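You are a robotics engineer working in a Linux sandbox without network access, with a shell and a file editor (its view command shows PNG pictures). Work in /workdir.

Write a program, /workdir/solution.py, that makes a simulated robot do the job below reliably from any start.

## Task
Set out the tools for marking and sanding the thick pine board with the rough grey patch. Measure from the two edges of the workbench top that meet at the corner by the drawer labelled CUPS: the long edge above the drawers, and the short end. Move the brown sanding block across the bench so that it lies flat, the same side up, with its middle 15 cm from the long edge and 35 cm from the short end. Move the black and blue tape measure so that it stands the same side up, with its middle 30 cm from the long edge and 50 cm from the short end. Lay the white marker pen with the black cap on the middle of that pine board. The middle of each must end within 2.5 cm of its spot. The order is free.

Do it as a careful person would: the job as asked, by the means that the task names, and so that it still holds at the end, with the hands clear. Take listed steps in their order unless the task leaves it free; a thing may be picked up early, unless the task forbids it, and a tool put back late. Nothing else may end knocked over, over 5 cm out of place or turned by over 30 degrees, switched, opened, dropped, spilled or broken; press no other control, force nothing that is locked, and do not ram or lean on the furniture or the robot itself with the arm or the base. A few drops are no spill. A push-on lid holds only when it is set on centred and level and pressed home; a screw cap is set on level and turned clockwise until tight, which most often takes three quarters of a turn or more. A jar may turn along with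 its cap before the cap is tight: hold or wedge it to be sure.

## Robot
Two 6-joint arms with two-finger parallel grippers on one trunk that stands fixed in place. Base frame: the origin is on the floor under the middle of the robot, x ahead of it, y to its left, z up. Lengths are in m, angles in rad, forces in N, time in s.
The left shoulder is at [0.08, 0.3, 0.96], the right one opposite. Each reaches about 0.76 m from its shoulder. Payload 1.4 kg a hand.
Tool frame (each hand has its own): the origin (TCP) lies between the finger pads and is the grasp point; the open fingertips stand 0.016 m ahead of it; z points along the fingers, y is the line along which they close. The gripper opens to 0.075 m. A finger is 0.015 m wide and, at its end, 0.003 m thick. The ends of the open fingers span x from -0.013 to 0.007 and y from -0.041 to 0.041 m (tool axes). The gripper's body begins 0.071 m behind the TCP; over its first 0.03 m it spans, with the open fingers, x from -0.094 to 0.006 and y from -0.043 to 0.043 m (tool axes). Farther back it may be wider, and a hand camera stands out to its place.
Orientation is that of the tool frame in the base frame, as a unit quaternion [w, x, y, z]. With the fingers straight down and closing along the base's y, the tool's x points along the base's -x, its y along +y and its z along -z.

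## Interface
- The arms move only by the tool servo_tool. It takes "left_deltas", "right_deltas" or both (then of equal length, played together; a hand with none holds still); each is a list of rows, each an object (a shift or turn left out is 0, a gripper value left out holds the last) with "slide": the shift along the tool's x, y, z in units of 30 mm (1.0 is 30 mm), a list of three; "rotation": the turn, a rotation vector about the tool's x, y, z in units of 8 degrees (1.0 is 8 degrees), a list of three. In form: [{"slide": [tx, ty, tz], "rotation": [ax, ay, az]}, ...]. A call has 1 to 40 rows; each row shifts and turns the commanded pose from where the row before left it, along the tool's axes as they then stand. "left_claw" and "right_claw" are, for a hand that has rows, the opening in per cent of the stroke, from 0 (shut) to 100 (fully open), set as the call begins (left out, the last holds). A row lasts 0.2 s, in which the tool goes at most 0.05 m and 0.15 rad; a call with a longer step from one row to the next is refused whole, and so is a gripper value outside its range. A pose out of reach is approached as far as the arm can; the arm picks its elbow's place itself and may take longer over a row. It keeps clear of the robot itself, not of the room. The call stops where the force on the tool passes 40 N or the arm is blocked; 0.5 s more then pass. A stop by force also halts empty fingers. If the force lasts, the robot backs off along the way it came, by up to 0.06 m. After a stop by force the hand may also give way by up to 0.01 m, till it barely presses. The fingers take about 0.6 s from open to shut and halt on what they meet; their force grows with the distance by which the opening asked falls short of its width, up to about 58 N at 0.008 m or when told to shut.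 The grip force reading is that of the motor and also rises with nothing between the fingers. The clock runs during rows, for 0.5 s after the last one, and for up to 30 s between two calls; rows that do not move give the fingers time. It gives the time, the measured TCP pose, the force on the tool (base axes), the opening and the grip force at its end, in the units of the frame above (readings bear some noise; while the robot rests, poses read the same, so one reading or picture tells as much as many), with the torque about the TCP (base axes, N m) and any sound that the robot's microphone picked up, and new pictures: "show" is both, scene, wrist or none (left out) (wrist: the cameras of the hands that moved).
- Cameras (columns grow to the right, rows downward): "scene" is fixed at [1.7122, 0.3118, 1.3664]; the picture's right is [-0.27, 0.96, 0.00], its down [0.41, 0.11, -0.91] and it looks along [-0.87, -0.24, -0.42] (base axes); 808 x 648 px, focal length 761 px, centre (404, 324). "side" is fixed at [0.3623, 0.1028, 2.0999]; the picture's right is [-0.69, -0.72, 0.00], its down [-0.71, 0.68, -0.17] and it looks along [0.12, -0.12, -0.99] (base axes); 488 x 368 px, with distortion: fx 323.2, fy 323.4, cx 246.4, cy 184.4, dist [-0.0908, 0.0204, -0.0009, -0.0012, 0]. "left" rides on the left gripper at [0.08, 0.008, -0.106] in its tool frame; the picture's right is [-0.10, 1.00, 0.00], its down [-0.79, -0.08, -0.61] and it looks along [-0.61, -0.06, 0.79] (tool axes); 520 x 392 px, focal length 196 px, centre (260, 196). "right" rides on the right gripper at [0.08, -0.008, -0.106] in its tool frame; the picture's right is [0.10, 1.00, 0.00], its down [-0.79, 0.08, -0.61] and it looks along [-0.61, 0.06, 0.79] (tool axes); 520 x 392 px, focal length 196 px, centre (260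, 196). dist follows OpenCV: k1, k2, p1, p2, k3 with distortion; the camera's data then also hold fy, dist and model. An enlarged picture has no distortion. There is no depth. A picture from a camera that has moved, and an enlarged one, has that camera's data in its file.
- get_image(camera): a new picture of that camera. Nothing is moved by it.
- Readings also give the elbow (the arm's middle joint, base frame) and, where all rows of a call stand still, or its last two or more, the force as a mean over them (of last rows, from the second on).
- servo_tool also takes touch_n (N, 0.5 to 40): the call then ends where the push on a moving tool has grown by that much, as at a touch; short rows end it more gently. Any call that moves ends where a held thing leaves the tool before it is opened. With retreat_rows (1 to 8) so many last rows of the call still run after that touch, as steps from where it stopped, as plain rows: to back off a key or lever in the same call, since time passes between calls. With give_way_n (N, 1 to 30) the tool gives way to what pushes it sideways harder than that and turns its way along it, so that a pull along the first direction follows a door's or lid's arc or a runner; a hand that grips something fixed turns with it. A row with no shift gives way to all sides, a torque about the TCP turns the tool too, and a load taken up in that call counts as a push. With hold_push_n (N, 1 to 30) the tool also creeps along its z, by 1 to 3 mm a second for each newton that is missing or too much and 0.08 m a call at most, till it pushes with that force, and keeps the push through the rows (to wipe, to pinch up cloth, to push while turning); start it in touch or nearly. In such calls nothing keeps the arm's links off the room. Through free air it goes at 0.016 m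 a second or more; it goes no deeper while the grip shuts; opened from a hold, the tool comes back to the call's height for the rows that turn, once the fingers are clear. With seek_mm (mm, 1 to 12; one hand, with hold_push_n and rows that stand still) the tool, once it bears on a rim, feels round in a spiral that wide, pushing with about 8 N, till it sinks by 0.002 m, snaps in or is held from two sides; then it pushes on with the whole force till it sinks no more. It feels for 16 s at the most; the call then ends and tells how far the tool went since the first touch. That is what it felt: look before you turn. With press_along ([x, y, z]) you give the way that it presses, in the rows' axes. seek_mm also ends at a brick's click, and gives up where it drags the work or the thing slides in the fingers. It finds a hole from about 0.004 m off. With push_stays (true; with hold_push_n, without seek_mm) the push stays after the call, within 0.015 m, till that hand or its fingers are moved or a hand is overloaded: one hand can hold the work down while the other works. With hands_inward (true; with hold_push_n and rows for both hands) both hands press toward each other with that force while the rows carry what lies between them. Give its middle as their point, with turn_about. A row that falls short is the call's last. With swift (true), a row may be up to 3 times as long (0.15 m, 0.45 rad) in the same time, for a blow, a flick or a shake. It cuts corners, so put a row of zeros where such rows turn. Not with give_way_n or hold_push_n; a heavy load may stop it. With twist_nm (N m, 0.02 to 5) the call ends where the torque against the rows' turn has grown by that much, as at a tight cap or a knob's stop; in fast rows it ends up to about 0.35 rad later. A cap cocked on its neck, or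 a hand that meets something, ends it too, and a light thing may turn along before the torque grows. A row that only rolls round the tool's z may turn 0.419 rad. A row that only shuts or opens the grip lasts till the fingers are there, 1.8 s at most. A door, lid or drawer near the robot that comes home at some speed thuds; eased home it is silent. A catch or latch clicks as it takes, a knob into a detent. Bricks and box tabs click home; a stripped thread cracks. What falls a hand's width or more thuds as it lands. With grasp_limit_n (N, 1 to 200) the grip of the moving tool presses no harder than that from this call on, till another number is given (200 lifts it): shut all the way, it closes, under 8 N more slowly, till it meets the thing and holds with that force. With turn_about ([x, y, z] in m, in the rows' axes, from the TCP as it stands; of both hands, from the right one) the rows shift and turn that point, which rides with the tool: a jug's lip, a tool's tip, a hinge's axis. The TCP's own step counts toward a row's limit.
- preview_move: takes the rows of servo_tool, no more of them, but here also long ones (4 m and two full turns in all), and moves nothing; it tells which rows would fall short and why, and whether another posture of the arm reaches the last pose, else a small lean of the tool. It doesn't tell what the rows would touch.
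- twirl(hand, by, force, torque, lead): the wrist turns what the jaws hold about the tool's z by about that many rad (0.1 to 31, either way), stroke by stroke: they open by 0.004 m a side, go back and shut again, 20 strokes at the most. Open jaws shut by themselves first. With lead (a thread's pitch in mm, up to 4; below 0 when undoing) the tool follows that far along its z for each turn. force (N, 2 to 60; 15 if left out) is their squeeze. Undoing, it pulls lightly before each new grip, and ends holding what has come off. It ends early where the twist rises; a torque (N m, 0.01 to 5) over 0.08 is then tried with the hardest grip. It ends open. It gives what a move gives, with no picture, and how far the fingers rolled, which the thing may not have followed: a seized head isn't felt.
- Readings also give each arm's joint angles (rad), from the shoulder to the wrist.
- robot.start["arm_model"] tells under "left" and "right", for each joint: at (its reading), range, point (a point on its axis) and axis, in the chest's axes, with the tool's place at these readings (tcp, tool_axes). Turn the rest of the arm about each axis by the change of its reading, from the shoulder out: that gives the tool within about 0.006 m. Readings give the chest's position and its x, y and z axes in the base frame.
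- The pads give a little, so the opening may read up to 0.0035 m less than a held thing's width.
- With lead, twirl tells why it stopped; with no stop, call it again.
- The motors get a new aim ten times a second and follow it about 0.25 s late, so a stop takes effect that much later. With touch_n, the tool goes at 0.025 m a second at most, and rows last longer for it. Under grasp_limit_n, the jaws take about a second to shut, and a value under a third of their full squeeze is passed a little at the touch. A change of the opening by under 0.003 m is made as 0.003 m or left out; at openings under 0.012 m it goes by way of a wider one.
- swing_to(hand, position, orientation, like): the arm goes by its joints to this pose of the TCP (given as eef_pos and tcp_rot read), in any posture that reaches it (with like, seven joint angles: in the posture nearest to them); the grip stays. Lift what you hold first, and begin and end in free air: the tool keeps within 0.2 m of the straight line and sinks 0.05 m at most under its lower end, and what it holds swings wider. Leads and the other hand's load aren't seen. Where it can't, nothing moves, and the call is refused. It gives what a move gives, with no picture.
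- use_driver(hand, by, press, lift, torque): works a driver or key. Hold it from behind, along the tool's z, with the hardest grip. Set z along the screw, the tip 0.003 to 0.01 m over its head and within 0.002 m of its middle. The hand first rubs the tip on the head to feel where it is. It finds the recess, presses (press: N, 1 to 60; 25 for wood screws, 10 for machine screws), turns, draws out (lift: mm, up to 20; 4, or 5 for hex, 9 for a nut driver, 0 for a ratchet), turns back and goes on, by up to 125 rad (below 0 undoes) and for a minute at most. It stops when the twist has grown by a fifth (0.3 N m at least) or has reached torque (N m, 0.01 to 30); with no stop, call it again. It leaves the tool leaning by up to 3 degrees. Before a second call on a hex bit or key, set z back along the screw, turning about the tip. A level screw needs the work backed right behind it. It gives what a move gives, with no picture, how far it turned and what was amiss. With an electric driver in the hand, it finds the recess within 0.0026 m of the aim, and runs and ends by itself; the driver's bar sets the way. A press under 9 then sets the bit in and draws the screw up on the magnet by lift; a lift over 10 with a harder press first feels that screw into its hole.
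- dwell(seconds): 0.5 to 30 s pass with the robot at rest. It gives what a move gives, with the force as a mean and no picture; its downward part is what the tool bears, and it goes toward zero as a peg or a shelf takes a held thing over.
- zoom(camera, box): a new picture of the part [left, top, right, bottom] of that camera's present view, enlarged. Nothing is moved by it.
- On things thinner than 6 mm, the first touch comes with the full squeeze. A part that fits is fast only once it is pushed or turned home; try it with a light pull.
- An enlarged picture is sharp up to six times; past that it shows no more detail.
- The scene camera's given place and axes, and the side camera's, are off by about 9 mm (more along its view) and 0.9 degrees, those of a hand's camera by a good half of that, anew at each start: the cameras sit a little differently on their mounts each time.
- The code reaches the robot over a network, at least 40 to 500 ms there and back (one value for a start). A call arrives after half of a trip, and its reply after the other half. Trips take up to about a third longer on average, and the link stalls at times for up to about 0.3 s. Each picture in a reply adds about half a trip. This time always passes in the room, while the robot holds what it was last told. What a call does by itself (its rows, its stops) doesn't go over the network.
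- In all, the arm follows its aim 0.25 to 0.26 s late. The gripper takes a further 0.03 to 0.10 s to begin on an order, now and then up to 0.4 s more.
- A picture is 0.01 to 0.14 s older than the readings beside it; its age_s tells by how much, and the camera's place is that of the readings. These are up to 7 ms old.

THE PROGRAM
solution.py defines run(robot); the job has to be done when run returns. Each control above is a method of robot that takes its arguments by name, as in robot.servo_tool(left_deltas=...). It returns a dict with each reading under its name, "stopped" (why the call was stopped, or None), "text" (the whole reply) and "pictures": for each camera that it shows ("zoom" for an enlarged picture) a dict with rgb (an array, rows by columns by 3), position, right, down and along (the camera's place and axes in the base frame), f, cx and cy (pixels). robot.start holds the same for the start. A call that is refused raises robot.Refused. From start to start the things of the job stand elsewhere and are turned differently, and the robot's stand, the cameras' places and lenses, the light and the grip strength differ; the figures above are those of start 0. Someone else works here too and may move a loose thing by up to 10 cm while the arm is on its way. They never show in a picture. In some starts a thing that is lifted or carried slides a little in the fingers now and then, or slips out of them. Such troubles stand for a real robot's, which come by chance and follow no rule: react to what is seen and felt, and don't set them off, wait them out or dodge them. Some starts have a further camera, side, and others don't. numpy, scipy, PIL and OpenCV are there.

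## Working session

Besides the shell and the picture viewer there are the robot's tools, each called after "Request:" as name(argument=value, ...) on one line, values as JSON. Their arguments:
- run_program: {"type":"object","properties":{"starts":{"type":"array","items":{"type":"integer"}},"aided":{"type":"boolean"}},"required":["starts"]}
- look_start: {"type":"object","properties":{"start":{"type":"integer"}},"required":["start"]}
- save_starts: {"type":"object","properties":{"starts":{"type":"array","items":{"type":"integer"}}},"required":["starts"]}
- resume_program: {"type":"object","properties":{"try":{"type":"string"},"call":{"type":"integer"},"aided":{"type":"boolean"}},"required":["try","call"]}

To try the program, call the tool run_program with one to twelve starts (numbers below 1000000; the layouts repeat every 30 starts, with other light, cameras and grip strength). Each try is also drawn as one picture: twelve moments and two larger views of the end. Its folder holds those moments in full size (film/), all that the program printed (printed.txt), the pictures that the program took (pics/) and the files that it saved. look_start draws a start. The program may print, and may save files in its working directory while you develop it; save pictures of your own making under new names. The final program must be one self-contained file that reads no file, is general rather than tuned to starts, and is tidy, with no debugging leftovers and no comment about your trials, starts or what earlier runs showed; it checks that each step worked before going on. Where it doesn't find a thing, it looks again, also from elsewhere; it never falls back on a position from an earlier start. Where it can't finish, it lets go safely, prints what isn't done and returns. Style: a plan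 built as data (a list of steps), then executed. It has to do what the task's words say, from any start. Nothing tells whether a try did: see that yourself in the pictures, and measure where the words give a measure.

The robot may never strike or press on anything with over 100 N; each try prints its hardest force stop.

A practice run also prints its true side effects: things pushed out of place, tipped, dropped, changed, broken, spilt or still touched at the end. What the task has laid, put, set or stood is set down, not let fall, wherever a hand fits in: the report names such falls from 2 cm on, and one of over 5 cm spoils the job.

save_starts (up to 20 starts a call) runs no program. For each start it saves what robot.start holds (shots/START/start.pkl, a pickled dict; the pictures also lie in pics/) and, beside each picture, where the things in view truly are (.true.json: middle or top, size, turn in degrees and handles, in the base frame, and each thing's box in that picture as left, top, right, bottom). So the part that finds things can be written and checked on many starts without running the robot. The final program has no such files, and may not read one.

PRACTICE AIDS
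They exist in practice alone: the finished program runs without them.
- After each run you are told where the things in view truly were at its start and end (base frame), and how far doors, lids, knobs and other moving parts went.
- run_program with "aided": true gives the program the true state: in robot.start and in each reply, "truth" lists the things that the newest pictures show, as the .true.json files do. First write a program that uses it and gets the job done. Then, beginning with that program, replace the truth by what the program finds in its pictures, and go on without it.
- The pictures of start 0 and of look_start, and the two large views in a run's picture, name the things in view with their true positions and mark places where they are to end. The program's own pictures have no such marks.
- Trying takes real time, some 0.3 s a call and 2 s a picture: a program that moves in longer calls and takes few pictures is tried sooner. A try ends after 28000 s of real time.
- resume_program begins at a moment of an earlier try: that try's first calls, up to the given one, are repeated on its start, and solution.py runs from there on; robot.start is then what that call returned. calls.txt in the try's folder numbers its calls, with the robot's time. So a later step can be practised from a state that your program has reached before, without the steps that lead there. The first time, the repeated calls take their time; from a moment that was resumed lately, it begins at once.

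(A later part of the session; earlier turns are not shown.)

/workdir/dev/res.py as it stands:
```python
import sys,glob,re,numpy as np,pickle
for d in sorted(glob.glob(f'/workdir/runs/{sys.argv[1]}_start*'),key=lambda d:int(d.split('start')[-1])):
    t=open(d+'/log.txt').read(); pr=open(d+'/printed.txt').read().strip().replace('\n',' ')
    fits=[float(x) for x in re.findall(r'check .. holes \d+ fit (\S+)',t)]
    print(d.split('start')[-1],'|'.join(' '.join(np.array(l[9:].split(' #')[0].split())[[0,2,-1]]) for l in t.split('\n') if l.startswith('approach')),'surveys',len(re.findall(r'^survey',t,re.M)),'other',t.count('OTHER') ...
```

Request:
run_program(starts=[268,388,376,418,448,400,395,399])

```text
start 268: the program ran to its end; ended at 293 s after 147 calls; force stops 0; side effects: none; picture: runs/025_start268/film.png
truly, at the start (base frame, m): marker pen middle [0.473, -0.173, 0.909], turned 0.0 degrees; pine board middle [0.736, -0.022, 0.909], turned 107.0 degrees; tape measure middle [0.558, 0.152, 0.933], turned -90.0 degrees; workbench top [1.0, -0.37, 0.9], turned -90.0 degrees; sanding block middle [0.833, 0.297, 0.915], turned 0.0 degrees; workbench end top [0.9, 0.45, 0.9], turned -90.0 degrees; kitchen scale tare button middle [0.494, 0.485, 0.919], slid to -0.0 (shut 0.0, open 0.002); cups drawer middle [0.614, 0.334, 0.746], slid to 0.0 (shut 0.0, open 0.33); kitchen scale middle [0.58, 0.54, 0.909], turned -90.0 degrees; tools drawer middle [0.614, -0.456, 0.746], slid to 0.0 (shut 0.0, open 0.33); tape drawer middle [0.614, -0.061, 0.746], slid to 0.0 (shut 0.0, open 0.33)
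truly, at the end (base frame, m): marker pen middle [0.731, -0.023, 0.928], turned 15.0 degrees; pine board middle [0.736, -0.021, 0.909], turned 107.0 degrees; tape measure middle [0.711, 0.156, 0.933], turned -15.0 degrees; workbench top [1.0, -0.37, 0.9], turned -90.0 degrees; sanding block middle [0.57, 0.307, 0.915], turned 0.0 degrees; workbench end top [0.9, 0.45, 0.9], turned -90.0 degrees; kitchen scale tare button middle [0.494, 0.485, 0.919], slid to -0.0 (shut 0.0, open 0.002); kitchen scale middle [0.58, 0.54, 0.909], turned -90.0 degrees
truly, parts that move: kitchen scale tare button slides from 0 (shut) to 2 (open) mm: -0 at the start, -0 to -0 on the way, -0 at the end; cups drawer slides from 0 (shut) to 330 (open) mm: 0 at the start, 0 to 0 on the way, 0 at the end; tools drawer slides from 0 (shut) to 330 (open) mm: 0 at the start, 0 to 0 on the way, 0 at the end; tape drawer slides from 0 (shut) to 330 (open) mm: 0 at the start, 0 to 0 on the way, 0 at the end; dial turns from 0 (shut) to 355 (open) degrees: 0 at the start, 0 to 0 on the way, 0 at the end

start 388: the program ran to its end; ended at 318 s after 149 calls; force stops 0; side effects: none; picture: runs/025_start388/film.png
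truly, at the start (base frame, m): marker pen middle [0.473, -0.173, 0.909], turned 0.0 degrees; pine board middle [0.736, -0.022, 0.909], turned 107.0 degrees; tape measure middle [0.558, 0.152, 0.933], turned -90.0 degrees; workbench top [1.0, -0.37, 0.9], turned -90.0 degrees; sanding block middle [0.833, 0.297, 0.915], turned 0.0 degrees; workbench end top [0.9, 0.45, 0.9], turned -90.0 degrees; kitchen scale tare button middle [0.494, 0.485, 0.919], slid to -0.0 (shut 0.0, open 0.002); cups drawer middle [0.614, 0.334, 0.746], slid to 0.0 (shut 0.0, open 0.33); kitchen scale middle [0.58, 0.54, 0.909], turned -90.0 degrees; tools drawer middle [0.614, -0.456, 0.746], slid to 0.0 (shut 0.0, open 0.33); tape drawer middle [0.614, -0.061, 0.746], slid to 0.0 (shut 0.0, open 0.33)
truly, at the end (base frame, m): marker pen middle [0.726, -0.026, 0.928], turned 15.0 degrees; pine board middle [0.736, -0.023, 0.909], turned 107.0 degrees; tape measure middle [0.707, 0.159, 0.933], turned -31.0 degrees; workbench top [1.0, -0.37, 0.9], turned -90.0 degrees; sanding block middle [0.565, 0.306, 0.915], turned 1.0 degrees; workbench end top [0.9, 0.45, 0.9], turned -90.0 degrees; kitchen scale tare button middle [0.494, 0.485, 0.919], slid to -0.0 (shut 0.0, open 0.002); kitchen scale middle [0.58, 0.54, 0.909], turned -90.0 degrees
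truly, parts that move: kitchen scale tare button slides from 0 (shut) to 2 (open) mm: -0 at the start, -0 to -0 on the way, -0 at the end; cups drawer slides from 0 (shut) to 330 (open) mm: 0 at the start, 0 to 0 on the way, 0 at the end; tools drawer slides from 0 (shut) to 330 (open) mm: 0 at the start, 0 to 0 on the way, 0 at the end; tape drawer slides from 0 (shut) to 330 (open) mm: 0 at the start, 0 to 0 on the way, 0 at the end; dial turns from 0 (shut) to 355 (open) degrees: 0 at the start, 0 to 0 on the way, 0 at the end

start 376: the program ran to its end; ended at 387 s after 187 calls; force stops 0; side effects: none; picture: runs/025_start376/film.png
truly, at the start (base frame, m): marker pen middle [0.378, -0.144, 0.909], turned 0.0 degrees; pine board middle [0.715, -0.248, 0.909], turned 107.0 degrees; tape measure middle [0.455, -0.058, 0.933], turned -90.0 degrees; workbench top [0.9, -0.57, 0.9], turned -90.0 degrees; sanding block middle [0.73, 0.104, 0.915], turned 0.0 degrees; workbench end top [0.8, 0.25, 0.9], turned -90.0 degrees; kitchen scale tare button middle [0.394, 0.285, 0.919], slid to -0.0 (shut 0.0, open 0.002); kitchen scale middle [0.48, 0.34, 0.909], turned -90.0 degrees; cups drawer middle [0.514, 0.134, 0.746], slid to 0.0 (shut 0.0, open 0.33); dial middle [0.68, 0.39, 0.948], turned to 0.0 degrees (shut 0.0, open 355.0); kitchen timer middle [0.68, 0.39, 0.917], turned -75.0 degrees; tools drawer middle [0.514, -0.656, 0.746], slid to 0.0 (shut 0.0, open 0.33); tape drawer middle [0.514, -0.261, 0.746], slid to 0.0 (shut 0.0, open 0.33)
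truly, at the end (base frame, m): marker pen middle [0.72, -0.245, 0.927], turned 0.0 degrees; pine board middle [0.72, -0.243, 0.909], turned 108.0 degrees; tape measure middle [0.616, -0.042, 0.933], turned -121.0 degrees; workbench top [0.9, -0.57, 0.9], turned -90.0 degrees; sanding block middle [0.467, 0.105, 0.915], turned 1.0 degrees; workbench end top [0.8, 0.25, 0.9], turned -90.0 degrees; kitchen scale tare button middle [0.394, 0.285, 0.919], slid to -0.0 (shut 0.0, open 0.002); kitchen scale middle [0.48, 0.34, 0.909], turned -90.0 degrees; dial middle [0.68, 0.39, 0.948], turned to 0.0 degrees (shut 0.0, open 355.0); kitchen timer middle [0.68, 0.39, 0.917], turned -75.0 degrees
truly, parts that move: kitchen scale tare button slides from 0 (shut) to 2 (open) mm: -0 at the start, -0 to -0 on the way, -0 at the end; cups drawer slides from 0 (shut) to 330 (open) mm: 0 at the start, 0 to 0 on the way, 0 at the end; dial turns from 0 (shut) to 355 (open) degrees: 0 at the start, 0 to 0 on the way, 0 at the end; tools drawer slides from 0 (shut) to 330 (open) mm: 0 at the start, 0 to 0 on the way, 0 at the end; tape drawer slides from 0 (shut) to 330 (open) mm: 0 at the start, 0 to 0 on the way, 0 at the end

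start 418: the program ran to its end; ended at 393 s after 173 calls; force stops 0; side effects: none; picture: runs/025_start418/film.png
truly, at the start (base frame, m): marker pen middle [0.473, -0.173, 0.909], turned 0.0 degrees; pine board middle [0.736, -0.022, 0.909], turned 107.0 degrees; tape measure middle [0.558, 0.152, 0.933], turned -90.0 degrees; workbench top [1.0, -0.37, 0.9], turned -90.0 degrees; sanding block middle [0.833, 0.297, 0.915], turned 0.0 degrees; workbench end top [0.9, 0.45, 0.9], turned -90.0 degrees; kitchen scale tare button middle [0.494, 0.485, 0.919], slid to -0.0 (shut 0.0, open 0.002); cups drawer middle [0.614, 0.334, 0.746], slid to 0.0 (shut 0.0, open 0.33); kitchen scale middle [0.58, 0.54, 0.909], turned -90.0 degrees; tools drawer middle [0.614, -0.456, 0.746], slid to 0.0 (shut 0.0, open 0.33); tape drawer middle [0.614, -0.061, 0.746], slid to 0.0 (shut 0.0, open 0.33)
truly, at the end (base frame, m): marker pen middle [0.728, -0.026, 0.928], turned 15.0 degrees; pine board middle [0.736, -0.022, 0.909], turned 107.0 degrees; tape measure middle [0.718, 0.153, 0.933], turned -15.0 degrees; workbench top [1.0, -0.37, 0.9], turned -90.0 degrees; sanding block middle [0.567, 0.308, 0.915], turned -1.0 degrees; workbench end top [0.9, 0.45, 0.9], turned -90.0 degrees; kitchen scale tare button middle [0.494, 0.485, 0.919], slid to -0.0 (shut 0.0, open 0.002); kitchen scale middle [0.58, 0.54, 0.909], turned -90.0 degrees
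truly, parts that move: kitchen scale tare button slides from 0 (shut) to 2 (open) mm: -0 at the start, -0 to -0 on the way, -0 at the end; cups drawer slides from 0 (shut) to 330 (open) mm: 0 at the start, 0 to 0 on the way, 0 at the end; tools drawer slides from 0 (shut) to 330 (open) mm: 0 at the start, 0 to 0 on the way, 0 at the end; tape drawer slides from 0 (shut) to 330 (open) mm: 0 at the start, 0 to 0 on the way, 0 at the end; dial turns from 0 (shut) to 355 (open) degrees: 0 at the start, 0 to 0 on the way, 0 at the end
Looking again: the sanding block is no longer where it was.

start 448: the program ran to its end; ended at 295 s after 143 calls; force stops 0; side effects: none; picture: runs/025_start448/film.png
truly, at the start (base frame, m): marker pen middle [0.473, -0.173, 0.909], turned 0.0 degrees; pine board middle [0.736, -0.022, 0.909], turned 107.0 degrees; tape measure middle [0.558, 0.152, 0.933], turned -90.0 degrees; workbench top [1.0, -0.37, 0.9], turned -90.0 degrees; sanding block middle [0.833, 0.297, 0.915], turned 0.0 degrees; workbench end top [0.9, 0.45, 0.9], turned -90.0 degrees; kitchen scale tare button middle [0.494, 0.485, 0.919], slid to -0.0 (shut 0.0, open 0.002); cups drawer middle [0.614, 0.334, 0.746], slid to 0.0 (shut 0.0, open 0.33); kitchen scale middle [0.58, 0.54, 0.909], turned -90.0 degrees; tools drawer middle [0.614, -0.456, 0.746], slid to 0.0 (shut 0.0, open 0.33); tape drawer middle [0.614, -0.061, 0.746], slid to 0.0 (shut 0.0, open 0.33)
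truly, at the end (base frame, m): marker pen middle [0.728, -0.024, 0.928], turned 15.0 degrees; pine board middle [0.738, -0.021, 0.909], turned 107.0 degrees; tape measure middle [0.716, 0.153, 0.933], turned -15.0 degrees; workbench top [1.0, -0.37, 0.9], turned -90.0 degrees; sanding block middle [0.565, 0.306, 0.915], turned 2.0 degrees; workbench end top [0.9, 0.45, 0.9], turned -90.0 degrees; kitchen scale tare button middle [0.494, 0.485, 0.919], slid to -0.0 (shut 0.0, open 0.002); kitchen scale middle [0.58, 0.54, 0.909], turned -90.0 degrees
truly, parts that move: kitchen scale tare button slides from 0 (shut) to 2 (open) mm: -0 at the start, -0 to -0 on the way, -0 at the end; cups drawer slides from 0 (shut) to 330 (open) mm: 0 at the start, 0 to 0 on the way, 0 at the end; tools drawer slides from 0 (shut) to 330 (open) mm: 0 at the start, 0 to 0 on the way, 0 at the end; tape drawer slides from 0 (shut) to 330 (open) mm: 0 at the start, 0 to 0 on the way, 0 at the end; dial turns from 0 (shut) to 355 (open) degrees: 0 at the start, 0 to 0 on the way, 0 at the end

start 400: the program ran to its end; ended at 291 s after 152 calls; force stops 0; side effects: none; picture: runs/025_start400/film.png
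truly, at the start (base frame, m): marker pen middle [0.537, -0.202, 0.909], turned 0.0 degrees; pine board middle [0.712, -0.105, 0.909], turned -76.0 degrees; tape measure middle [0.553, 0.025, 0.933], turned -90.0 degrees; workbench top [0.95, -0.47, 0.9], turned -90.0 degrees; sanding block middle [0.618, 0.192, 0.915], turned 0.0 degrees; workbench end top [0.85, 0.35, 0.9], turned -90.0 degrees; kitchen scale tare button middle [0.444, 0.385, 0.919], slid to -0.0 (shut 0.0, open 0.002); kitchen scale middle [0.53, 0.44, 0.909], turned -90.0 degrees; cups drawer middle [0.564, 0.234, 0.746], slid to 0.0 (shut 0.0, open 0.33); tape drawer middle [0.564, -0.161, 0.746], slid to 0.0 (shut 0.0, open 0.33); tools drawer middle [0.564, -0.556, 0.746], slid to 0.0 (shut 0.0, open 0.33)
truly, at the end (base frame, m): marker pen middle [0.701, -0.108, 0.927], turned 15.0 degrees; pine board middle [0.712, -0.105, 0.909], turned -76.0 degrees; tape measure middle [0.667, 0.053, 0.933], turned -30.0 degrees; workbench top [0.95, -0.47, 0.9], turned -90.0 degrees; sanding block middle [0.513, 0.206, 0.915], turned 0.0 degrees; workbench end top [0.85, 0.35, 0.9], turned -90.0 degrees; kitchen scale tare button middle [0.444, 0.385, 0.919], slid to -0.0 (shut 0.0, open 0.002); kitchen scale middle [0.53, 0.44, 0.909], turned -90.0 degrees
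truly, parts that move: kitchen scale tare button slides from 0 (shut) to 2 (open) mm: -0 at the start, -0 to -0 on the way, -0 at the end; cups drawer slides from 0 (shut) to 330 (open) mm: 0 at the start, 0 to 0 on the way, 0 at the end; tape drawer slides from 0 (shut) to 330 (open) mm: 0 at the start, 0 to 0 on the way, 0 at the end; tools drawer slides from 0 (shut) to 330 (open) mm: 0 at the start, 0 to 0 on the way, 0 at the end; dial turns from 0 (shut) to 355 (open) degrees: 0 at the start, 0 to 0 on the way, 0 at the end
Looking again: the marker pen is no longer where it was.

start 395: the program ran to its end; ended at 297 s after 145 calls; force stops 0; side effects: none; picture: runs/025_start395/film.png
truly, at the start (base frame, m): marker pen middle [0.414, -0.123, 0.909], turned 0.0 degrees; pine board middle [0.687, -0.147, 0.909], turned 63.0 degrees; tape measure middle [0.531, 0.146, 0.933], turned -90.0 degrees; workbench top [0.95, -0.42, 0.9], turned -90.0 degrees; sanding block middle [0.797, 0.33, 0.915], turned 0.0 degrees; workbench end top [0.85, 0.4, 0.9], turned -90.0 degrees; kitchen scale tare button middle [0.444, 0.435, 0.919], slid to -0.0 (shut 0.0, open 0.002); cups drawer middle [0.564, 0.284, 0.746], slid to 0.0 (shut 0.0, open 0.33); kitchen scale middle [0.53, 0.49, 0.909], turned -90.0 degrees; tape drawer middle [0.564, -0.111, 0.746], slid to 0.0 (shut 0.0, open 0.33); tools drawer middle [0.564, -0.506, 0.746], slid to 0.0 (shut 0.0, open 0.33)
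truly, at the end (base frame, m): marker pen middle [0.686, -0.147, 0.928], turned 0.0 degrees; pine board middle [0.687, -0.147, 0.909], turned 63.0 degrees; tape measure middle [0.669, 0.105, 0.933], turned -31.0 degrees; workbench top [0.95, -0.42, 0.9], turned -90.0 degrees; sanding block middle [0.517, 0.258, 0.915], turned 0.0 degrees; workbench end top [0.85, 0.4, 0.9], turned -90.0 degrees; kitchen scale tare button middle [0.444, 0.435, 0.919], slid to -0.0 (shut 0.0, open 0.002); kitchen scale middle [0.53, 0.49, 0.909], turned -90.0 degrees; tools drawer middle [0.564, -0.506, 0.746], slid to 0.0 (shut 0.0, open 0.33)
truly, parts that move: kitchen scale tare button slides from 0 (shut) to 2 (open) mm: -0 at the start, -0 to -0 on the way, -0 at the end; cups drawer slides from 0 (shut) to 330 (open) mm: 0 at the start, 0 to 0 on the way, 0 at the end; tape drawer slides from 0 (shut) to 330 (open) mm: 0 at the start, 0 to 0 on the way, 0 at the end; tools drawer slides from 0 (shut) to 330 (open) mm: 0 at the start, 0 to 0 on the way, 0 at the end; dial turns from 0 (shut) to 355 (open) degrees: 0 at the start, 0 to 0 on the way, 0 at the end

start 399: the program ran to its end; ended at 286 s after 145 calls; force stops 0; side effects: none; picture: runs/025_start399/film.png
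truly, at the start (base frame, m): marker pen middle [0.465, -0.169, 0.909], turned 0.0 degrees; pine board middle [0.72, -0.316, 0.909], turned -74.0 degrees; tape measure middle [0.499, -0.043, 0.933], turned -90.0 degrees; workbench top [0.95, -0.62, 0.9], turned -90.0 degrees; sanding block middle [0.762, 0.007, 0.915], turned 0.0 degrees; workbench end top [0.85, 0.2, 0.9], turned -90.0 degrees; kitchen scale tare button middle [0.444, 0.235, 0.919], slid to -0.0 (shut 0.0, open 0.002); kitchen scale middle [0.53, 0.29, 0.909], turned -90.0 degrees; tape drawer middle [0.564, -0.311, 0.746], slid to 0.0 (shut 0.0, open 0.33); cups drawer middle [0.564, 0.084, 0.746], slid to 0.0 (shut 0.0, open 0.33); kitchen timer middle [0.73, 0.34, 0.917], turned -75.0 degrees; dial middle [0.73, 0.34, 0.948], turned to 0.0 degrees (shut 0.0, open 355.0)
truly, at the end (base frame, m): marker pen middle [0.718, -0.318, 0.928], turned 0.0 degrees; pine board middle [0.72, -0.315, 0.909], turned -74.0 degrees; tape measure middle [0.658, -0.091, 0.933], turned -135.0 degrees; workbench top [0.95, -0.62, 0.9], turned -90.0 degrees; sanding block middle [0.522, 0.059, 0.915], turned 3.0 degrees; workbench end top [0.85, 0.2, 0.9], turned -90.0 degrees; kitchen scale tare button middle [0.444, 0.235, 0.919], slid to -0.0 (shut 0.0, open 0.002); kitchen scale middle [0.53, 0.29, 0.909], turned -90.0 degrees
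truly, parts that move: kitchen scale tare button slides from 0 (shut) to 2 (open) mm: -0 at the start, -0 to -0 on the way, -0 at the end; tape drawer slides from 0 (shut) to 330 (open) mm: 0 at the start, 0 to 0 on the way, 0 at the end; cups drawer slides from 0 (shut) to 330 (open) mm: 0 at the start, 0 to 0 on the way, 0 at the end; dial turns from 0 (shut) to 355 (open) degrees: 0 at the start, 0 to 0 on the way, 0 at the end
```

```bash
cd /workdir/dev; python res.py 025 | cut -c1-200; grep -E "^approach|found" ../runs/025_start376/log.txt | cut -c1-130; grep -A12 "^set_down" ../runs/025_start376/log.txt | tail -32 | head -14| cut -c1-130
```

```text
268 ta L54 h16L|sa~ L68 h0L|sa L48 h16L|ma L48 h35R surveys 2 other 0 !! 0 same ['0.84', '0.84'] 
376 sa~ L56 h0L|sa L42 h16L|ta L54 h16R|ma L48 h35R|ma L54 h35R surveys 3 other 0 !! 0 same ['0.84', '0.84', '0.88', '0.84'] 
388 ta L57 h16L|sa~ L68 h0L|sa L48 h16L|ma L48 h35R surveys 2 other 0 !! 0 same ['0.80', '0.80'] 
395 ta L54 h16L|sa~ L64 h0L|sa L45 h16L|ma L48 h35R surveys 2 other 0 !! 0 same ['0.88', '0.84'] 
399 ma L48 h35R|ta L51 h16R|sa~ L68 h0L|sa L48 h16R surveys 2 other 0 !! 0 same ['0.88', '0.88'] 
400 ta L54 h16L|sa L36 h16L|ma L48 h35R|ma L48 h35R surveys 3 other 0 !! 0 same ['0.88', '0.92'] the marker pen is no longer where it was.
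418 ta L54 h16L|sa~ L68 h0L|sa~ L68 h0L|sa L48 h16L|ma L48 h35R surveys 3 other 0 !! 0 same ['0.84', '0.84'] the sanding block is no longer where it was.
448 ta L54 h16L|sa~ L68 h0L|sa L48 h16L|ma L48 h35R surveys 2 other 0 !! 0 same ['0.76', '0.76'] 
   found True pi[ 406. -702.    0.  107.] ta[ 146. -514.    0.   90.] sa[ 423. -351.    0.    0.] ma[  67. -597.    0.   -1.]
approach sa~ c5.3 L56 o28 z41 y0>0 h0L #20
approach sa c0.2 L42 o0 z22 y0>0 h16L #41
approach ta c0.5 L54 o0 z36 y90>60 h16R #66
approach ma c1.2 L48 o36 z15 y-1>0 h35R #90
   found True pi[ 412. -698.    0.  109.] ta[ 308. -499.    0.   59.] sa[ 157. -351.    0.    2.] ma[ 401. -711.   19.   -3.]
approach ma c0.6 L54 o12 z14 y-3>0 h35R #139
   found True pi[ 411. -698.    0.  108.] ta[ 307. -497.    0.   59.] sa[ 157. -350.    0.    1.] ma[ 408. -698.   19.   -1.]
   check ta holes 2 fit 0.95 [ 4.  -7.  -1.6]
glance  #88
   check pi holes 10 fit 0.77 [-3.5  2.5  0. ]
   check ta holes 10 fit 0.86 [ 6.  -4.  -1.6]
--
set_down  #111
   check pi holes 0 fit 0.50 [-1.  -1.   0.6]
     #112 err [ 1.1 -0.3 -5.1] [ 0.1  0.3 -0.2] z 35.3 trail [ 0.1 -0.8  1.1] F [5.9 1.2 1.1] open 15.7
     #113 err [ 3.  -0.2  3.8] [ 0.2 -0.5 -0.2] z 34.2 trail [-2.8 -0.6 -2.8] F [7.8 1.3 3.1] open 15.7
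     #114 err [4.1 0.  8.1] [ 0.3 -0.9 -0.3] z 34.5 trail [-3.9 -0.8 -7. ] F [7.7 0.6 2.6] open 15.7
     #115 err [ 1.5 -0.3 -0.3] [ 0.3 -1.2 -0.3] z 34.2 trail [-5.6 -0.5 -4.3] F [4.3 1.1 0.7] open 15.7
     grip 74.9 0N z 40.1
leave  #117
     #117 err [ 1.6 -0.9 -4.7] [-0.2  0.5 -0.1] z 90.0 trail [-1.6  0.9  4.7] F [ 5.4 -0.2  0.8] open 74.9
```

```bash
cd /workdir/dev; ls src; cat src/*.py > ../solution.py; wc ../solution.py; awk 'length>116' ../solution.py | head; python3 -m pyflakes ../solution.py 2>&1 | head; python3 -c "import ast;ast.parse(open('/workdir/solution.py').read())"; grep -n -i -E "trial|start [0-9]|debug|open\(|pickle|imwrite|np\.save|truth" ../solution.py
```

```text
10_kin.py
15_hand.py
18_things.py
20_cal.py
30_arm.py
40_see.py
50_plan.py
60_job.py
 1443  8380 70346 ../solution.py
python3.13: No module named pyflakes
365:            trials = predict(np.vstack([state, state + step * np.eye(len(state))]))
366:            slope = (trials[1:] - trials[0]).reshape(len(state), -1).T / step
367:            misfit = seen - trials[0]
408:        trials = self.state + np.vstack([0 * draws[0], draws])
414:        found = spots(trials)
417:            trials[:, :2] -= phase
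421:        for guess in trials[np.argsort(-scores)[:4]]:
801:    def covered(images, trial):
802:        masks = [outline(shot, posed(trial, shape)) for shot in shots]
820:            trial = merit(shift + move)
821:            if trial > best:
822:                best, shift = trial, shift + move
```

```bash
cd /workdir; sed -n 1,420p solution.py
```

```text
"""Set out the sanding block, the tape measure and the marker pen on the workbench.

The hands' cameras look over the bench from several places. The grid of dog holes in its top tells
where the cameras and the fingers truly are; the pictures then give the corner to measure from, the
things of the job and the clutter. From these a plan is built, a list of steps, and carried out.
Every step is checked. After a failed check, and at the end, the bench is looked over anew, and
what is not in its place is planned again.
"""
import itertools
from dataclasses import dataclass, replace

import cv2
import numpy as np
from scipy import ndimage
from scipy.spatial.transform import Rotation

# ----------------------------------------------------------------------------------------------
# The arms. Joints are counted alike for both: swivel, shoulder, elbow, pitch, yaw, roll.
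# ----------------------------------------------------------------------------------------------
HANDS = ("left", "right")
OTHER = {"left": "right", "right": "left"}
SIDE = {"left": 1.0, "right": -1.0}
ARM_BASE = {hand: np.array([0.06, 0.3 * SIDE[hand], 0.96]) for hand in HANDS}
SHOULDER, UPPER_ARM, FOREARM, FOREARM_BEND, WRIST = 0.02, 0.264, 0.25224, 0.24017, 0.074
WRIST_TO_TCP = np.array([0.044, 0.0, 0.1663])
JOINT_MIN = np.array([-2.58, -1.535, 0.035, -1.535, -1.535, -2.059])
JOINT_MAX = np.array([2.58, 2.059, 3.054, 1.535, 1.535, 2.059])
FINGERS_DOWN = np.diag([-1.0, 1.0, -1.0])
STROKE = 0.075
UP = np.array([0.0, 0.0, 1.0])


def turn(axis, angle):
    """Rotation matrices about x, y or z (axis 0, 1 or 2) for an angle or an array of angles."""
    angle = np.asarray(angle, float)
    i, j = (axis + 1) % 3, (axis + 2) % 3
    matrix = np.zeros(angle.shape + (3, 3))
    matrix[..., axis, axis] = 1.0
    matrix[..., i, i] = matrix[..., j, j] = np.cos(angle)
    matrix[..., j, i] = np.sin(angle)
    matrix[..., i, j] = -np.sin(angle)
    return matrix


def small_turn(vector):
    """Rotation matrices for rotation vectors."""
    return Rotation.from_rotvec(vector.reshape(-1, 3)).as_matrix().reshape(vector.shape + (3,))


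def apply(matrix, vector):
    return np.einsum("...ij,...j->...i", matrix, vector)


def transposed(matrix):
    return np.swapaxes(matrix, -1, -2)


def wrap(angle, period=2 * np.pi):
    return (angle + period / 2) % period - period / 2


def tool_axes(heading, lean, roll=0.0):
    """Fingers down, leaning by `lean` toward `heading`, then rolled about their own line."""
    return turn(2, heading) @ turn(1, -np.asarray(lean)) @ turn(2, roll) @ FINGERS_DOWN


def forward(q):
    """Place and axes of the tool, from the arm's base."""
    upper, fore, wrist = np.moveaxis(np.cumsum(q[..., 1:4], -1), -1, 0)
    fore = fore - FOREARM_BEND
    out = SHOULDER + UPPER_ARM * np.sin(upper) + FOREARM * np.sin(fore) + WRIST * np.sin(wrist)
    up = UPPER_ARM * np.cos(upper) + FOREARM * np.cos(fore) + WRIST * np.cos(wrist)
    axes = turn(2, q[..., 0]) @ turn(1, wrist - np.pi) @ turn(0, q[..., 4]) @ turn(2, q[..., 5])
    axes = axes @ FINGERS_DOWN
    centre = np.stack([out * np.cos(q[..., 0]), out * np.sin(q[..., 0]), up], -1)
    return centre + axes @ WRIST_TO_TCP, axes


def inverse(place, axes):
    """Joint angles for a tool pose, and how far (m) the arm could still stretch there."""
    centre = place - axes @ WRIST_TO_TCP
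    swivel = np.arctan2(centre[..., 1], centre[..., 0])
    local = turn(2, -swivel) @ axes @ FINGERS_DOWN
    wrist = np.pi + np.arctan2(local[..., 0, 2], local[..., 2, 2])
    out = np.hypot(centre[..., 0], centre[..., 1]) - SHOULDER - WRIST * np.sin(wrist)
    up = centre[..., 2] - WRIST * np.cos(wrist)
    span = np.hypot(out, up)
    bend = np.arccos(np.clip((span**2 - UPPER_ARM**2 - FOREARM**2) / (2 * UPPER_ARM * FOREARM), -1, 1))
    upper = np.arctan2(out, up) - np.arctan2(FOREARM * np.sin(bend), UPPER_ARM + FOREARM * np.cos(bend))
    elbow = bend + FOREARM_BEND
    q = np.stack([swivel, upper, elbow, wrist - upper - elbow,
                  np.arcsin(np.clip(-local[..., 1, 2], -1, 1)),
                  np.arctan2(local[..., 1, 0], local[..., 1, 1])], -1)
    return q, UPPER_ARM + FOREARM - span


def gravity_load(q):
    """Relative torque of the arm's weight on each joint."""
    upper, fore, wrist = np.moveaxis(np.cumsum(q[..., 1:4], -1), -1, 0)
    pitch = np.sin(wrist) * np.cos(q[..., 4])
    elbow = np.sin(fore - FOREARM_BEND) + 0.25 * pitch
    none = np.zeros_like(pitch)
    return np.stack([none, np.sin(upper) + 0.7 * elbow, elbow, pitch,
                     np.sin(q[..., 4]) * np.cos(wrist), none], -1)


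def read_joints(reply, hand):
    """The six joint angles in a reply, counted as above."""
    a, side = reply[hand + "_joint angles"], SIDE[hand]
    return np.array([-side * a[0], a[1], a[3], a[4], side * (a[5] - np.pi / 2), side * a[6]])


def straight(start, end, step=0.01, angle=0.05):
    """Poses along the straight way between two tool poses, both included."""
    spin = Rotation.from_matrix(start[1].T @ end[1]).as_rotvec()
    count = max(np.linalg.norm(end[0] - start[0]) / step, np.linalg.norm(spin) / angle, 1)
    share = np.linspace(0, 1, int(np.ceil(count)) + 1)[:, None]
    return start[0] + share * (end[0] - start[0]), start[1] @ small_turn(share * spin)


def box_corners(low, high):
    return np.array(list(itertools.product(*zip(low, high))), float)


def hand_parts(opening):
    """The corners of the two fingers, the gripper's body and its motor, in the tool frame."""
    finger = np.vstack([box_corners((-0.012, 0, 0.016), (0.006, 0.003, 0.016))[::2],
                        [[0.006, 0, -0.071], [0.004, 0.028, -0.071], [0.004, 0.028, -0.06],
                         [-0.094, 0, -0.06], [-0.094, 0.02, -0.06], [-0.094, 0.02, -0.071]]])
    finger = finger + [0, opening / 2, 0]
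    return [finger * [1, -1, 1], finger,
            box_corners((-0.094, -0.043, -0.101), (0.006, 0.043, -0.06)),
            box_corners((-0.074, -0.025, -0.14), (-0.014, 0.025, -0.1))]


def hand_points(opening, camera_mount):
    """Points all over the hand and its camera, in the tool frame."""
    place, axes = camera_mount
    camera = place + box_corners((-0.011, -0.011, -0.024), (0.011, 0.011, 0.0)) @ axes.T
    share = np.linspace(0, 1, 7)[:, None]
    points = np.vstack([a + share * (b - a) for part in hand_parts(opening)
                        for a, b in itertools.combinations(part, 2)])
    points = points[np.unique(np.round(points / 0.015), axis=0, return_index=True)[1]]
    return np.vstack([points, *hand_parts(opening), camera])


# ----------------------------------------------------------------------------------------------
# The things of the job. A thing's pose is x, y, z of the middle of its foot, and its yaw.
# ----------------------------------------------------------------------------------------------
@dataclass(frozen=True, eq=False)
class Kind:
    name: str
    size: tuple
    parts: tuple              # the look and the corners of each convex part
    seen_at: float            # the height at which it is searched for
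    tip_heights: tuple = ()   # where the fingertips may take it, above its foot; the best first
    grip_offsets: tuple = ()  # how far before its middle they may take it
    twists: tuple = (0,)      # degrees by which the closing fingers may turn it
    tilts: tuple = (0,)       # degrees by which its far end may stand up as it is set down
    shortfalls: tuple = (0,)  # how far short of its spot it may be set down, at the end of the arm's reach

    @property
    def box(self):
        return slab(*self.size)

    @property
    def shape(self):
        return np.vstack([corners for _, corners in self.parts])

    def footprint(self, step=0.01):
        along, across = (np.linspace(-side / 2, side / 2, int(side / step) + 2) for side in self.size[:2])
        return np.array(list(itertools.product(along, across, [0.0])))


def slab(length, width, height):
    return box_corners((-length / 2, -width / 2, 0), (length / 2, width / 2, height))


def rod(start, end, radius):
    angles = np.arange(12) * np.pi / 6
    return np.array([(x, radius * np.cos(a), radius * (1 + np.sin(a))) for x in (start, end) for a in angles])


BLOCK = Kind("sanding block", (0.11, 0.062, 0.03), (("cork", slab(0.11, 0.062, 0.03)),), 0.028,
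             tip_heights=(0.006, 0.012, 0.017), grip_offsets=(0, 0.012, 0.024, 0.036))
TAPE = Kind("tape measure", (0.072, 0.032, 0.067),
            (("dark", np.vstack([slab(0.07, 0.032, 0.03), rod(-0.018, 0.018, 0.0335)[:, [1, 0, 2]]])),), 0.04,
            tip_heights=(0.022, 0.03), grip_offsets=(0, 0.008), twists=(0, -8, 8, -16, 16, -24, 24, -32, 32))
MARKER = Kind("marker pen", (0.135, 0.02, 0.018),
              (("white", rod(-0.0675, 0.02, 0.0085)), ("dark", rod(0.02, 0.0675, 0.009))), 0.01,
              tip_heights=(0.0,), grip_offsets=(0, 0.012, 0.024, 0.036, 0.046, 0.056), twists=(0, -10, 10),
              tilts=(0, 4, 8, 12), shortfalls=(0, 0.011))
BOARD = Kind("pine board", (0.2, 0.14, 0.019), (("pine", slab(0.2, 0.14, 0.0) + 0.019 * UP),), 0.019)
MOVED = (TAPE, BLOCK, MARKER)


def only(things, *kinds):
    return {kind: value for kind, value in things.items() if kind in kinds}


def without(things, *kinds):
    return {kind: value for kind, value in things.items() if kind not in kinds}


def posed(pose, points):
    """Points of a thing's frame in the bench frame, for one pose or many."""
    return pose[..., None, :3] + points @ transposed(turn(2, pose[..., 3]))


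# ----------------------------------------------------------------------------------------------
# Pictures and calibration. Everything is reckoned in the bench frame: its origin is one of the
# dog holes in the top, x runs away from the long edge, y toward the CUPS end and z up.
# ----------------------------------------------------------------------------------------------
BENCH_HEIGHT = 0.9
HOLE_PITCH = 0.1524
OPEN_FINGERTIPS = np.array([[0.003, -0.039, 0.015], [0.003, 0.039, 0.015]])


@dataclass(eq=False)
class Shot:
    """A picture from a hand's camera. Calibration.locate adds the camera's pose and its blind spot."""
    hand: str
    rgb: np.ndarray
    f: float
    centre: np.ndarray
    joints: np.ndarray
    opening: float
    place: np.ndarray = None
    axes: np.ndarray = None
    hidden: np.ndarray = None

    def pixels(self, points):
        return self.project((points - self.place) @ self.axes)

    def project(self, local):
        return local[..., :2] / np.maximum(local[..., 2:], 1e-3) * self.f + self.centre

    def rays(self, pixels):
        flat = (pixels - self.centre) / self.f
        return np.concatenate([flat, np.ones(flat.shape[:-1] + (1,))], -1)

    def sample(self, image, points):
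        """An image's values at a table of points, and whether each is in view."""
        pixels = np.clip(self.pixels(points), -9, 9999).astype(np.float32)
        seen = cv2.remap(np.uint8(~self.hidden), pixels, None, cv2.INTER_NEAREST) > 0
        return cv2.remap(image, pixels, None, cv2.INTER_LINEAR, borderMode=cv2.BORDER_REPLICATE), seen

    def on_bench(self, pixels):
        return meet_bench(self.place, self.rays(pixels) @ self.axes.T)


def grid(xs, ys):
    return np.stack(np.meshgrid(xs, ys, [0.0], indexing="ij"), -1)[:, :, 0]


def meet_bench(place, rays):
    return (place - rays * place[..., 2:] / np.minimum(rays[..., 2:], -1e-3))[..., :2]


def find_holes(shot):
    """Pixels of the dark spots of a dog hole's size that wood surrounds on all sides."""
    cell = 0.0025
    reach = min(4.5 * shot.place[2], 0.8)
    offsets = np.arange(-reach, reach, cell)
    points = grid(shot.place[0] + offsets, shot.place[1] + offsets)
    top, seen = shot.sample(cv2.GaussianBlur(shot.rgb, (0, 0), 0.6).astype(np.float32), points)
    away = np.linalg.norm(points - shot.place, axis=-1)
    seen &= (shot.place[2] > 0.2 * away) & (away**2 < 0.012 * shot.f * shot.place[2])
    top = cv2.GaussianBlur(top * seen[..., None], (0, 0), 0.003 / cell)
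    red = top[..., 0] + 3
    angles = np.arange(12) * np.pi / 6
    shifts = np.round(0.02 / cell * np.c_[np.cos(angles), np.sin(angles)]).astype(int)
    rim = np.array([np.roll(red, shift, (0, 1)) for shift in shifts])
    rim_blue = np.mean([np.roll(top[..., 2], shift, (0, 1)) for shift in shifts], 0)
    core = cv2.GaussianBlur(red, (0, 0), 0.003 / cell)
    hole = (core < 0.84 * rim.min(0)) & (rim.min(0) > 0.72 * rim.mean(0)) & (rim_blue < 0.9 * rim.mean(0))
    hole &= (core == cv2.erode(core, np.ones((7, 7)))) & (top[..., 2] > 0.5 * top[..., 0])
    holes = []
    for i, j in np.argwhere(hole[8:-8, 8:-8]) + 8:
        window = np.s_[i - 7:i + 8, j - 7:j + 8]
        depth = rim[:, i, j].mean() - core[i, j]
        weight = np.clip((rim[:, i, j].mean() - red[window]) / depth - 0.35, 0, 0.35)
        holes.append(np.tensordot(weight, points[window], 2) / weight.sum())
    return shot.pixels(np.reshape(holes, (-1, 3)))


class Calibration:
    """A Kalman filter over the robot's stand and the errors of its joints and camera mounts.

    It is fed with the dog holes and the fingers that the pictures show, and tells where a tool
    or a camera truly is in the bench frame.
    """

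    def __init__(self, start):
        degree = np.pi / 180
        priors = {"stand": ([0, 0, -BENCH_HEIGHT, 0], [0.03, 0.03, 0.004, 3 * degree])}
        self.mounts = {}  # the pose of each camera in its tool frame, as given
        for hand in HANDS:
            picture = start["pictures"][hand]
            axes = np.array([picture["right"], picture["down"], picture["along"]]).T
            tcp, tool = forward(read_joints(start, hand))
            self.mounts[hand] = (tool.T @ (np.array(picture["position"]) - ARM_BASE[hand] - tcp),
                                 tool.T @ Rotation.from_matrix(axes).as_matrix())
            priors[hand, "mount"] = np.zeros(6), [0.004, 0.004, 0.012] + [0.5 * degree] * 3
            priors[hand, "base"] = np.zeros(5), [0.015, 0.008, 0.008, 0.4 * degree, 0.7 * degree]
            priors[hand, "zero"] = np.zeros(6), np.array([0.8, 1, 1.5, 3, 3, 3]) * degree
            priors[hand, "sag"] = (np.array([0, 0.4, 0.7, 0.5, 0.3, 0]) * degree,
                                   np.array([0.01, 0.5, 0.9, 0.8, 0.6, 0.01]) * degree)
            priors[hand, "play"] = np.zeros(6), np.array([0.12, 0.12, 0.12, 0.25, 0.25, 0.25]) * degree
        ends = np.cumsum([len(mean) for mean, _ in priors.values()])
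        self.at = {key: slice(end - len(priors[key][0]), end) for key, end in zip(priors, ends)}
        self.state = np.concatenate([mean for mean, _ in priors.values()])
        self.prior_spread = np.concatenate([spread for _, spread in priors.values()])
        self.covariance = np.diag(self.prior_spread**2)
        self.last_joints = {}
        self.anchored = False
        self.random = np.random.default_rng(0)

    def _base(self, hand, state):
        stand, error = state[..., self.at["stand"]], state[..., self.at[hand, "base"]]
        axes = turn(2, stand[..., 3])
        return (stand[..., :3] + apply(axes, ARM_BASE[hand] + error[..., :3]),
                axes @ turn(0, error[..., 3]) @ turn(1, error[..., 4]))

    def _joint_error(self, hand, q, state):
        zero, play, sag = (state[..., self.at[hand, part]] for part in ("zero", "play", "sag"))
        return zero + play + sag * gravity_load(q)

    def _mount(self, hand, state):
        error = state[..., self.at[hand, "mount"]]
        place, axes = self.mounts[hand]
        return place + apply(axes, error[..., :3]), small_turn(error[..., 3:]) @ axes

    def base(self, hand):
        return self._base(hand, self.state)[0]

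    def tool(self, hand, q, state=None):
        """The true pose of the tool at joint readings q."""
        state = self.state if state is None else state
        base, base_axes = self._base(hand, state)
        place, axes = forward(q + self._joint_error(hand, q, state))
        return base + apply(base_axes, place), base_axes @ axes

    def joints(self, hand, place, axes):
        """The joint readings that give a true pose, and the reach (m) left in hand there."""
        base, base_axes = self._base(hand, self.state)
        true, stretch = inverse((place - base) @ base_axes, base_axes.T @ axes)
        q = true - self._joint_error(hand, true, self.state)
        bend = np.maximum(q[..., 2] - FOREARM_BEND, 0)
        stretch = np.minimum(stretch, (UPPER_ARM + FOREARM) * (1 - np.cos(bend / 2)))
        swing = np.minimum(q - JOINT_MIN, JOINT_MAX - q).min(-1)
        return q, np.minimum(stretch, 0.12 * swing)

    def camera(self, shot, state=None):
        """The true pose of the camera that took a shot."""
        state = self.state if state is None else state
        tcp, tool = self.tool(shot.hand, shot.joints, state)
        place, axes = self._mount(shot.hand, state)
        return tcp + apply(tool, place), tool @ axes

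    def _update(self, predict, seen, noise, guess):
        """Iterated, outlier-proof update. Gives the state, its covariance, the misfits and a cost."""
        state, step = guess, 1e-5
        for _ in range(5):
            trials = predict(np.vstack([state, state + step * np.eye(len(state))]))
            slope = (trials[1:] - trials[0]).reshape(len(state), -1).T / step
            misfit = seen - trials[0]
            spread = np.repeat(noise**2 + np.sum(misfit**2, -1) / 8, 2)
            total = slope @ self.covariance @ slope.T + np.diag(spread)
            gain = np.linalg.solve(total, slope @ self.covariance).T
            state = self.state + gain @ (misfit.ravel() + slope @ (state - self.state))
        change = state - self.state
        return (state, self.covariance - gain @ total @ gain.T,
                np.linalg.norm(seen - predict(state[None])[0], axis=-1),
                change @ np.linalg.solve(self.covariance, change))

    def _loosen(self, hand, q):
        """What is known of the play in the joints fades as the arm moves on."""
        keep = np.exp(-np.linalg.norm(q - self.last_joints.get(hand, q)) / 0.6)
        self.last_joints[hand] = q
        play = self.at[hand, "play"]
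        self.state[play] *= keep
        self.covariance[play] *= keep
        self.covariance[:, play] *= keep
        self.covariance[play, play] += np.diag((1 - keep**2) * self.prior_spread[play]**2)

    def _hidden(self, shot):
        """The pixels in which a hand's camera sees its own gripper."""
        place, axes = self._mount(shot.hand, self.state)
        mask = np.zeros(shot.rgb.shape[:2], np.uint8)
        for part in hand_parts(shot.opening):
            cv2.fillConvexPoly(mask, cv2.convexHull(np.int32(shot.project((part - place) @ axes).round())), 1)
        return cv2.dilate(mask, np.ones((5, 5))) > 0

    def locate(self, shot):
        """Set a picture's pose by what is known so far."""
        shot.hidden = self._hidden(shot)
        shot.place, shot.axes = self.camera(shot)
        return shot

    def register(self, shot):
        """Learn from the holes in a picture and set its pose. Gives the number of holes that fit."""
        self._loosen(shot.hand, shot.joints)
        holes = find_holes(self.locate(shot))
        if len(holes) < (2 if self.anchored else 6):
            return 0
        draws = self.random.normal(size=(3000, len(self.state))) @ np.linalg.cholesky(self.covariance).T
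        trials = self.state + np.vstack([0 * draws[0], draws])

        def spots(states):
            place, axes = self.camera(shot, states)
            return meet_bench(place[..., None, :], shot.rays(holes) @ transposed(axes))

        found = spots(trials)
        if not self.anchored:
            phase = np.angle(np.exp(2j * np.pi * found / HOLE_PITCH).sum(1)) * HOLE_PITCH / (2 * np.pi)
            trials[:, :2] -= phase
            found -= phase[:, None]
        scores = np.exp(-np.sum(wrap(found, HOLE_PITCH)**2, -1) / (2 * 0.015**2)).sum(1)
        results = []
```

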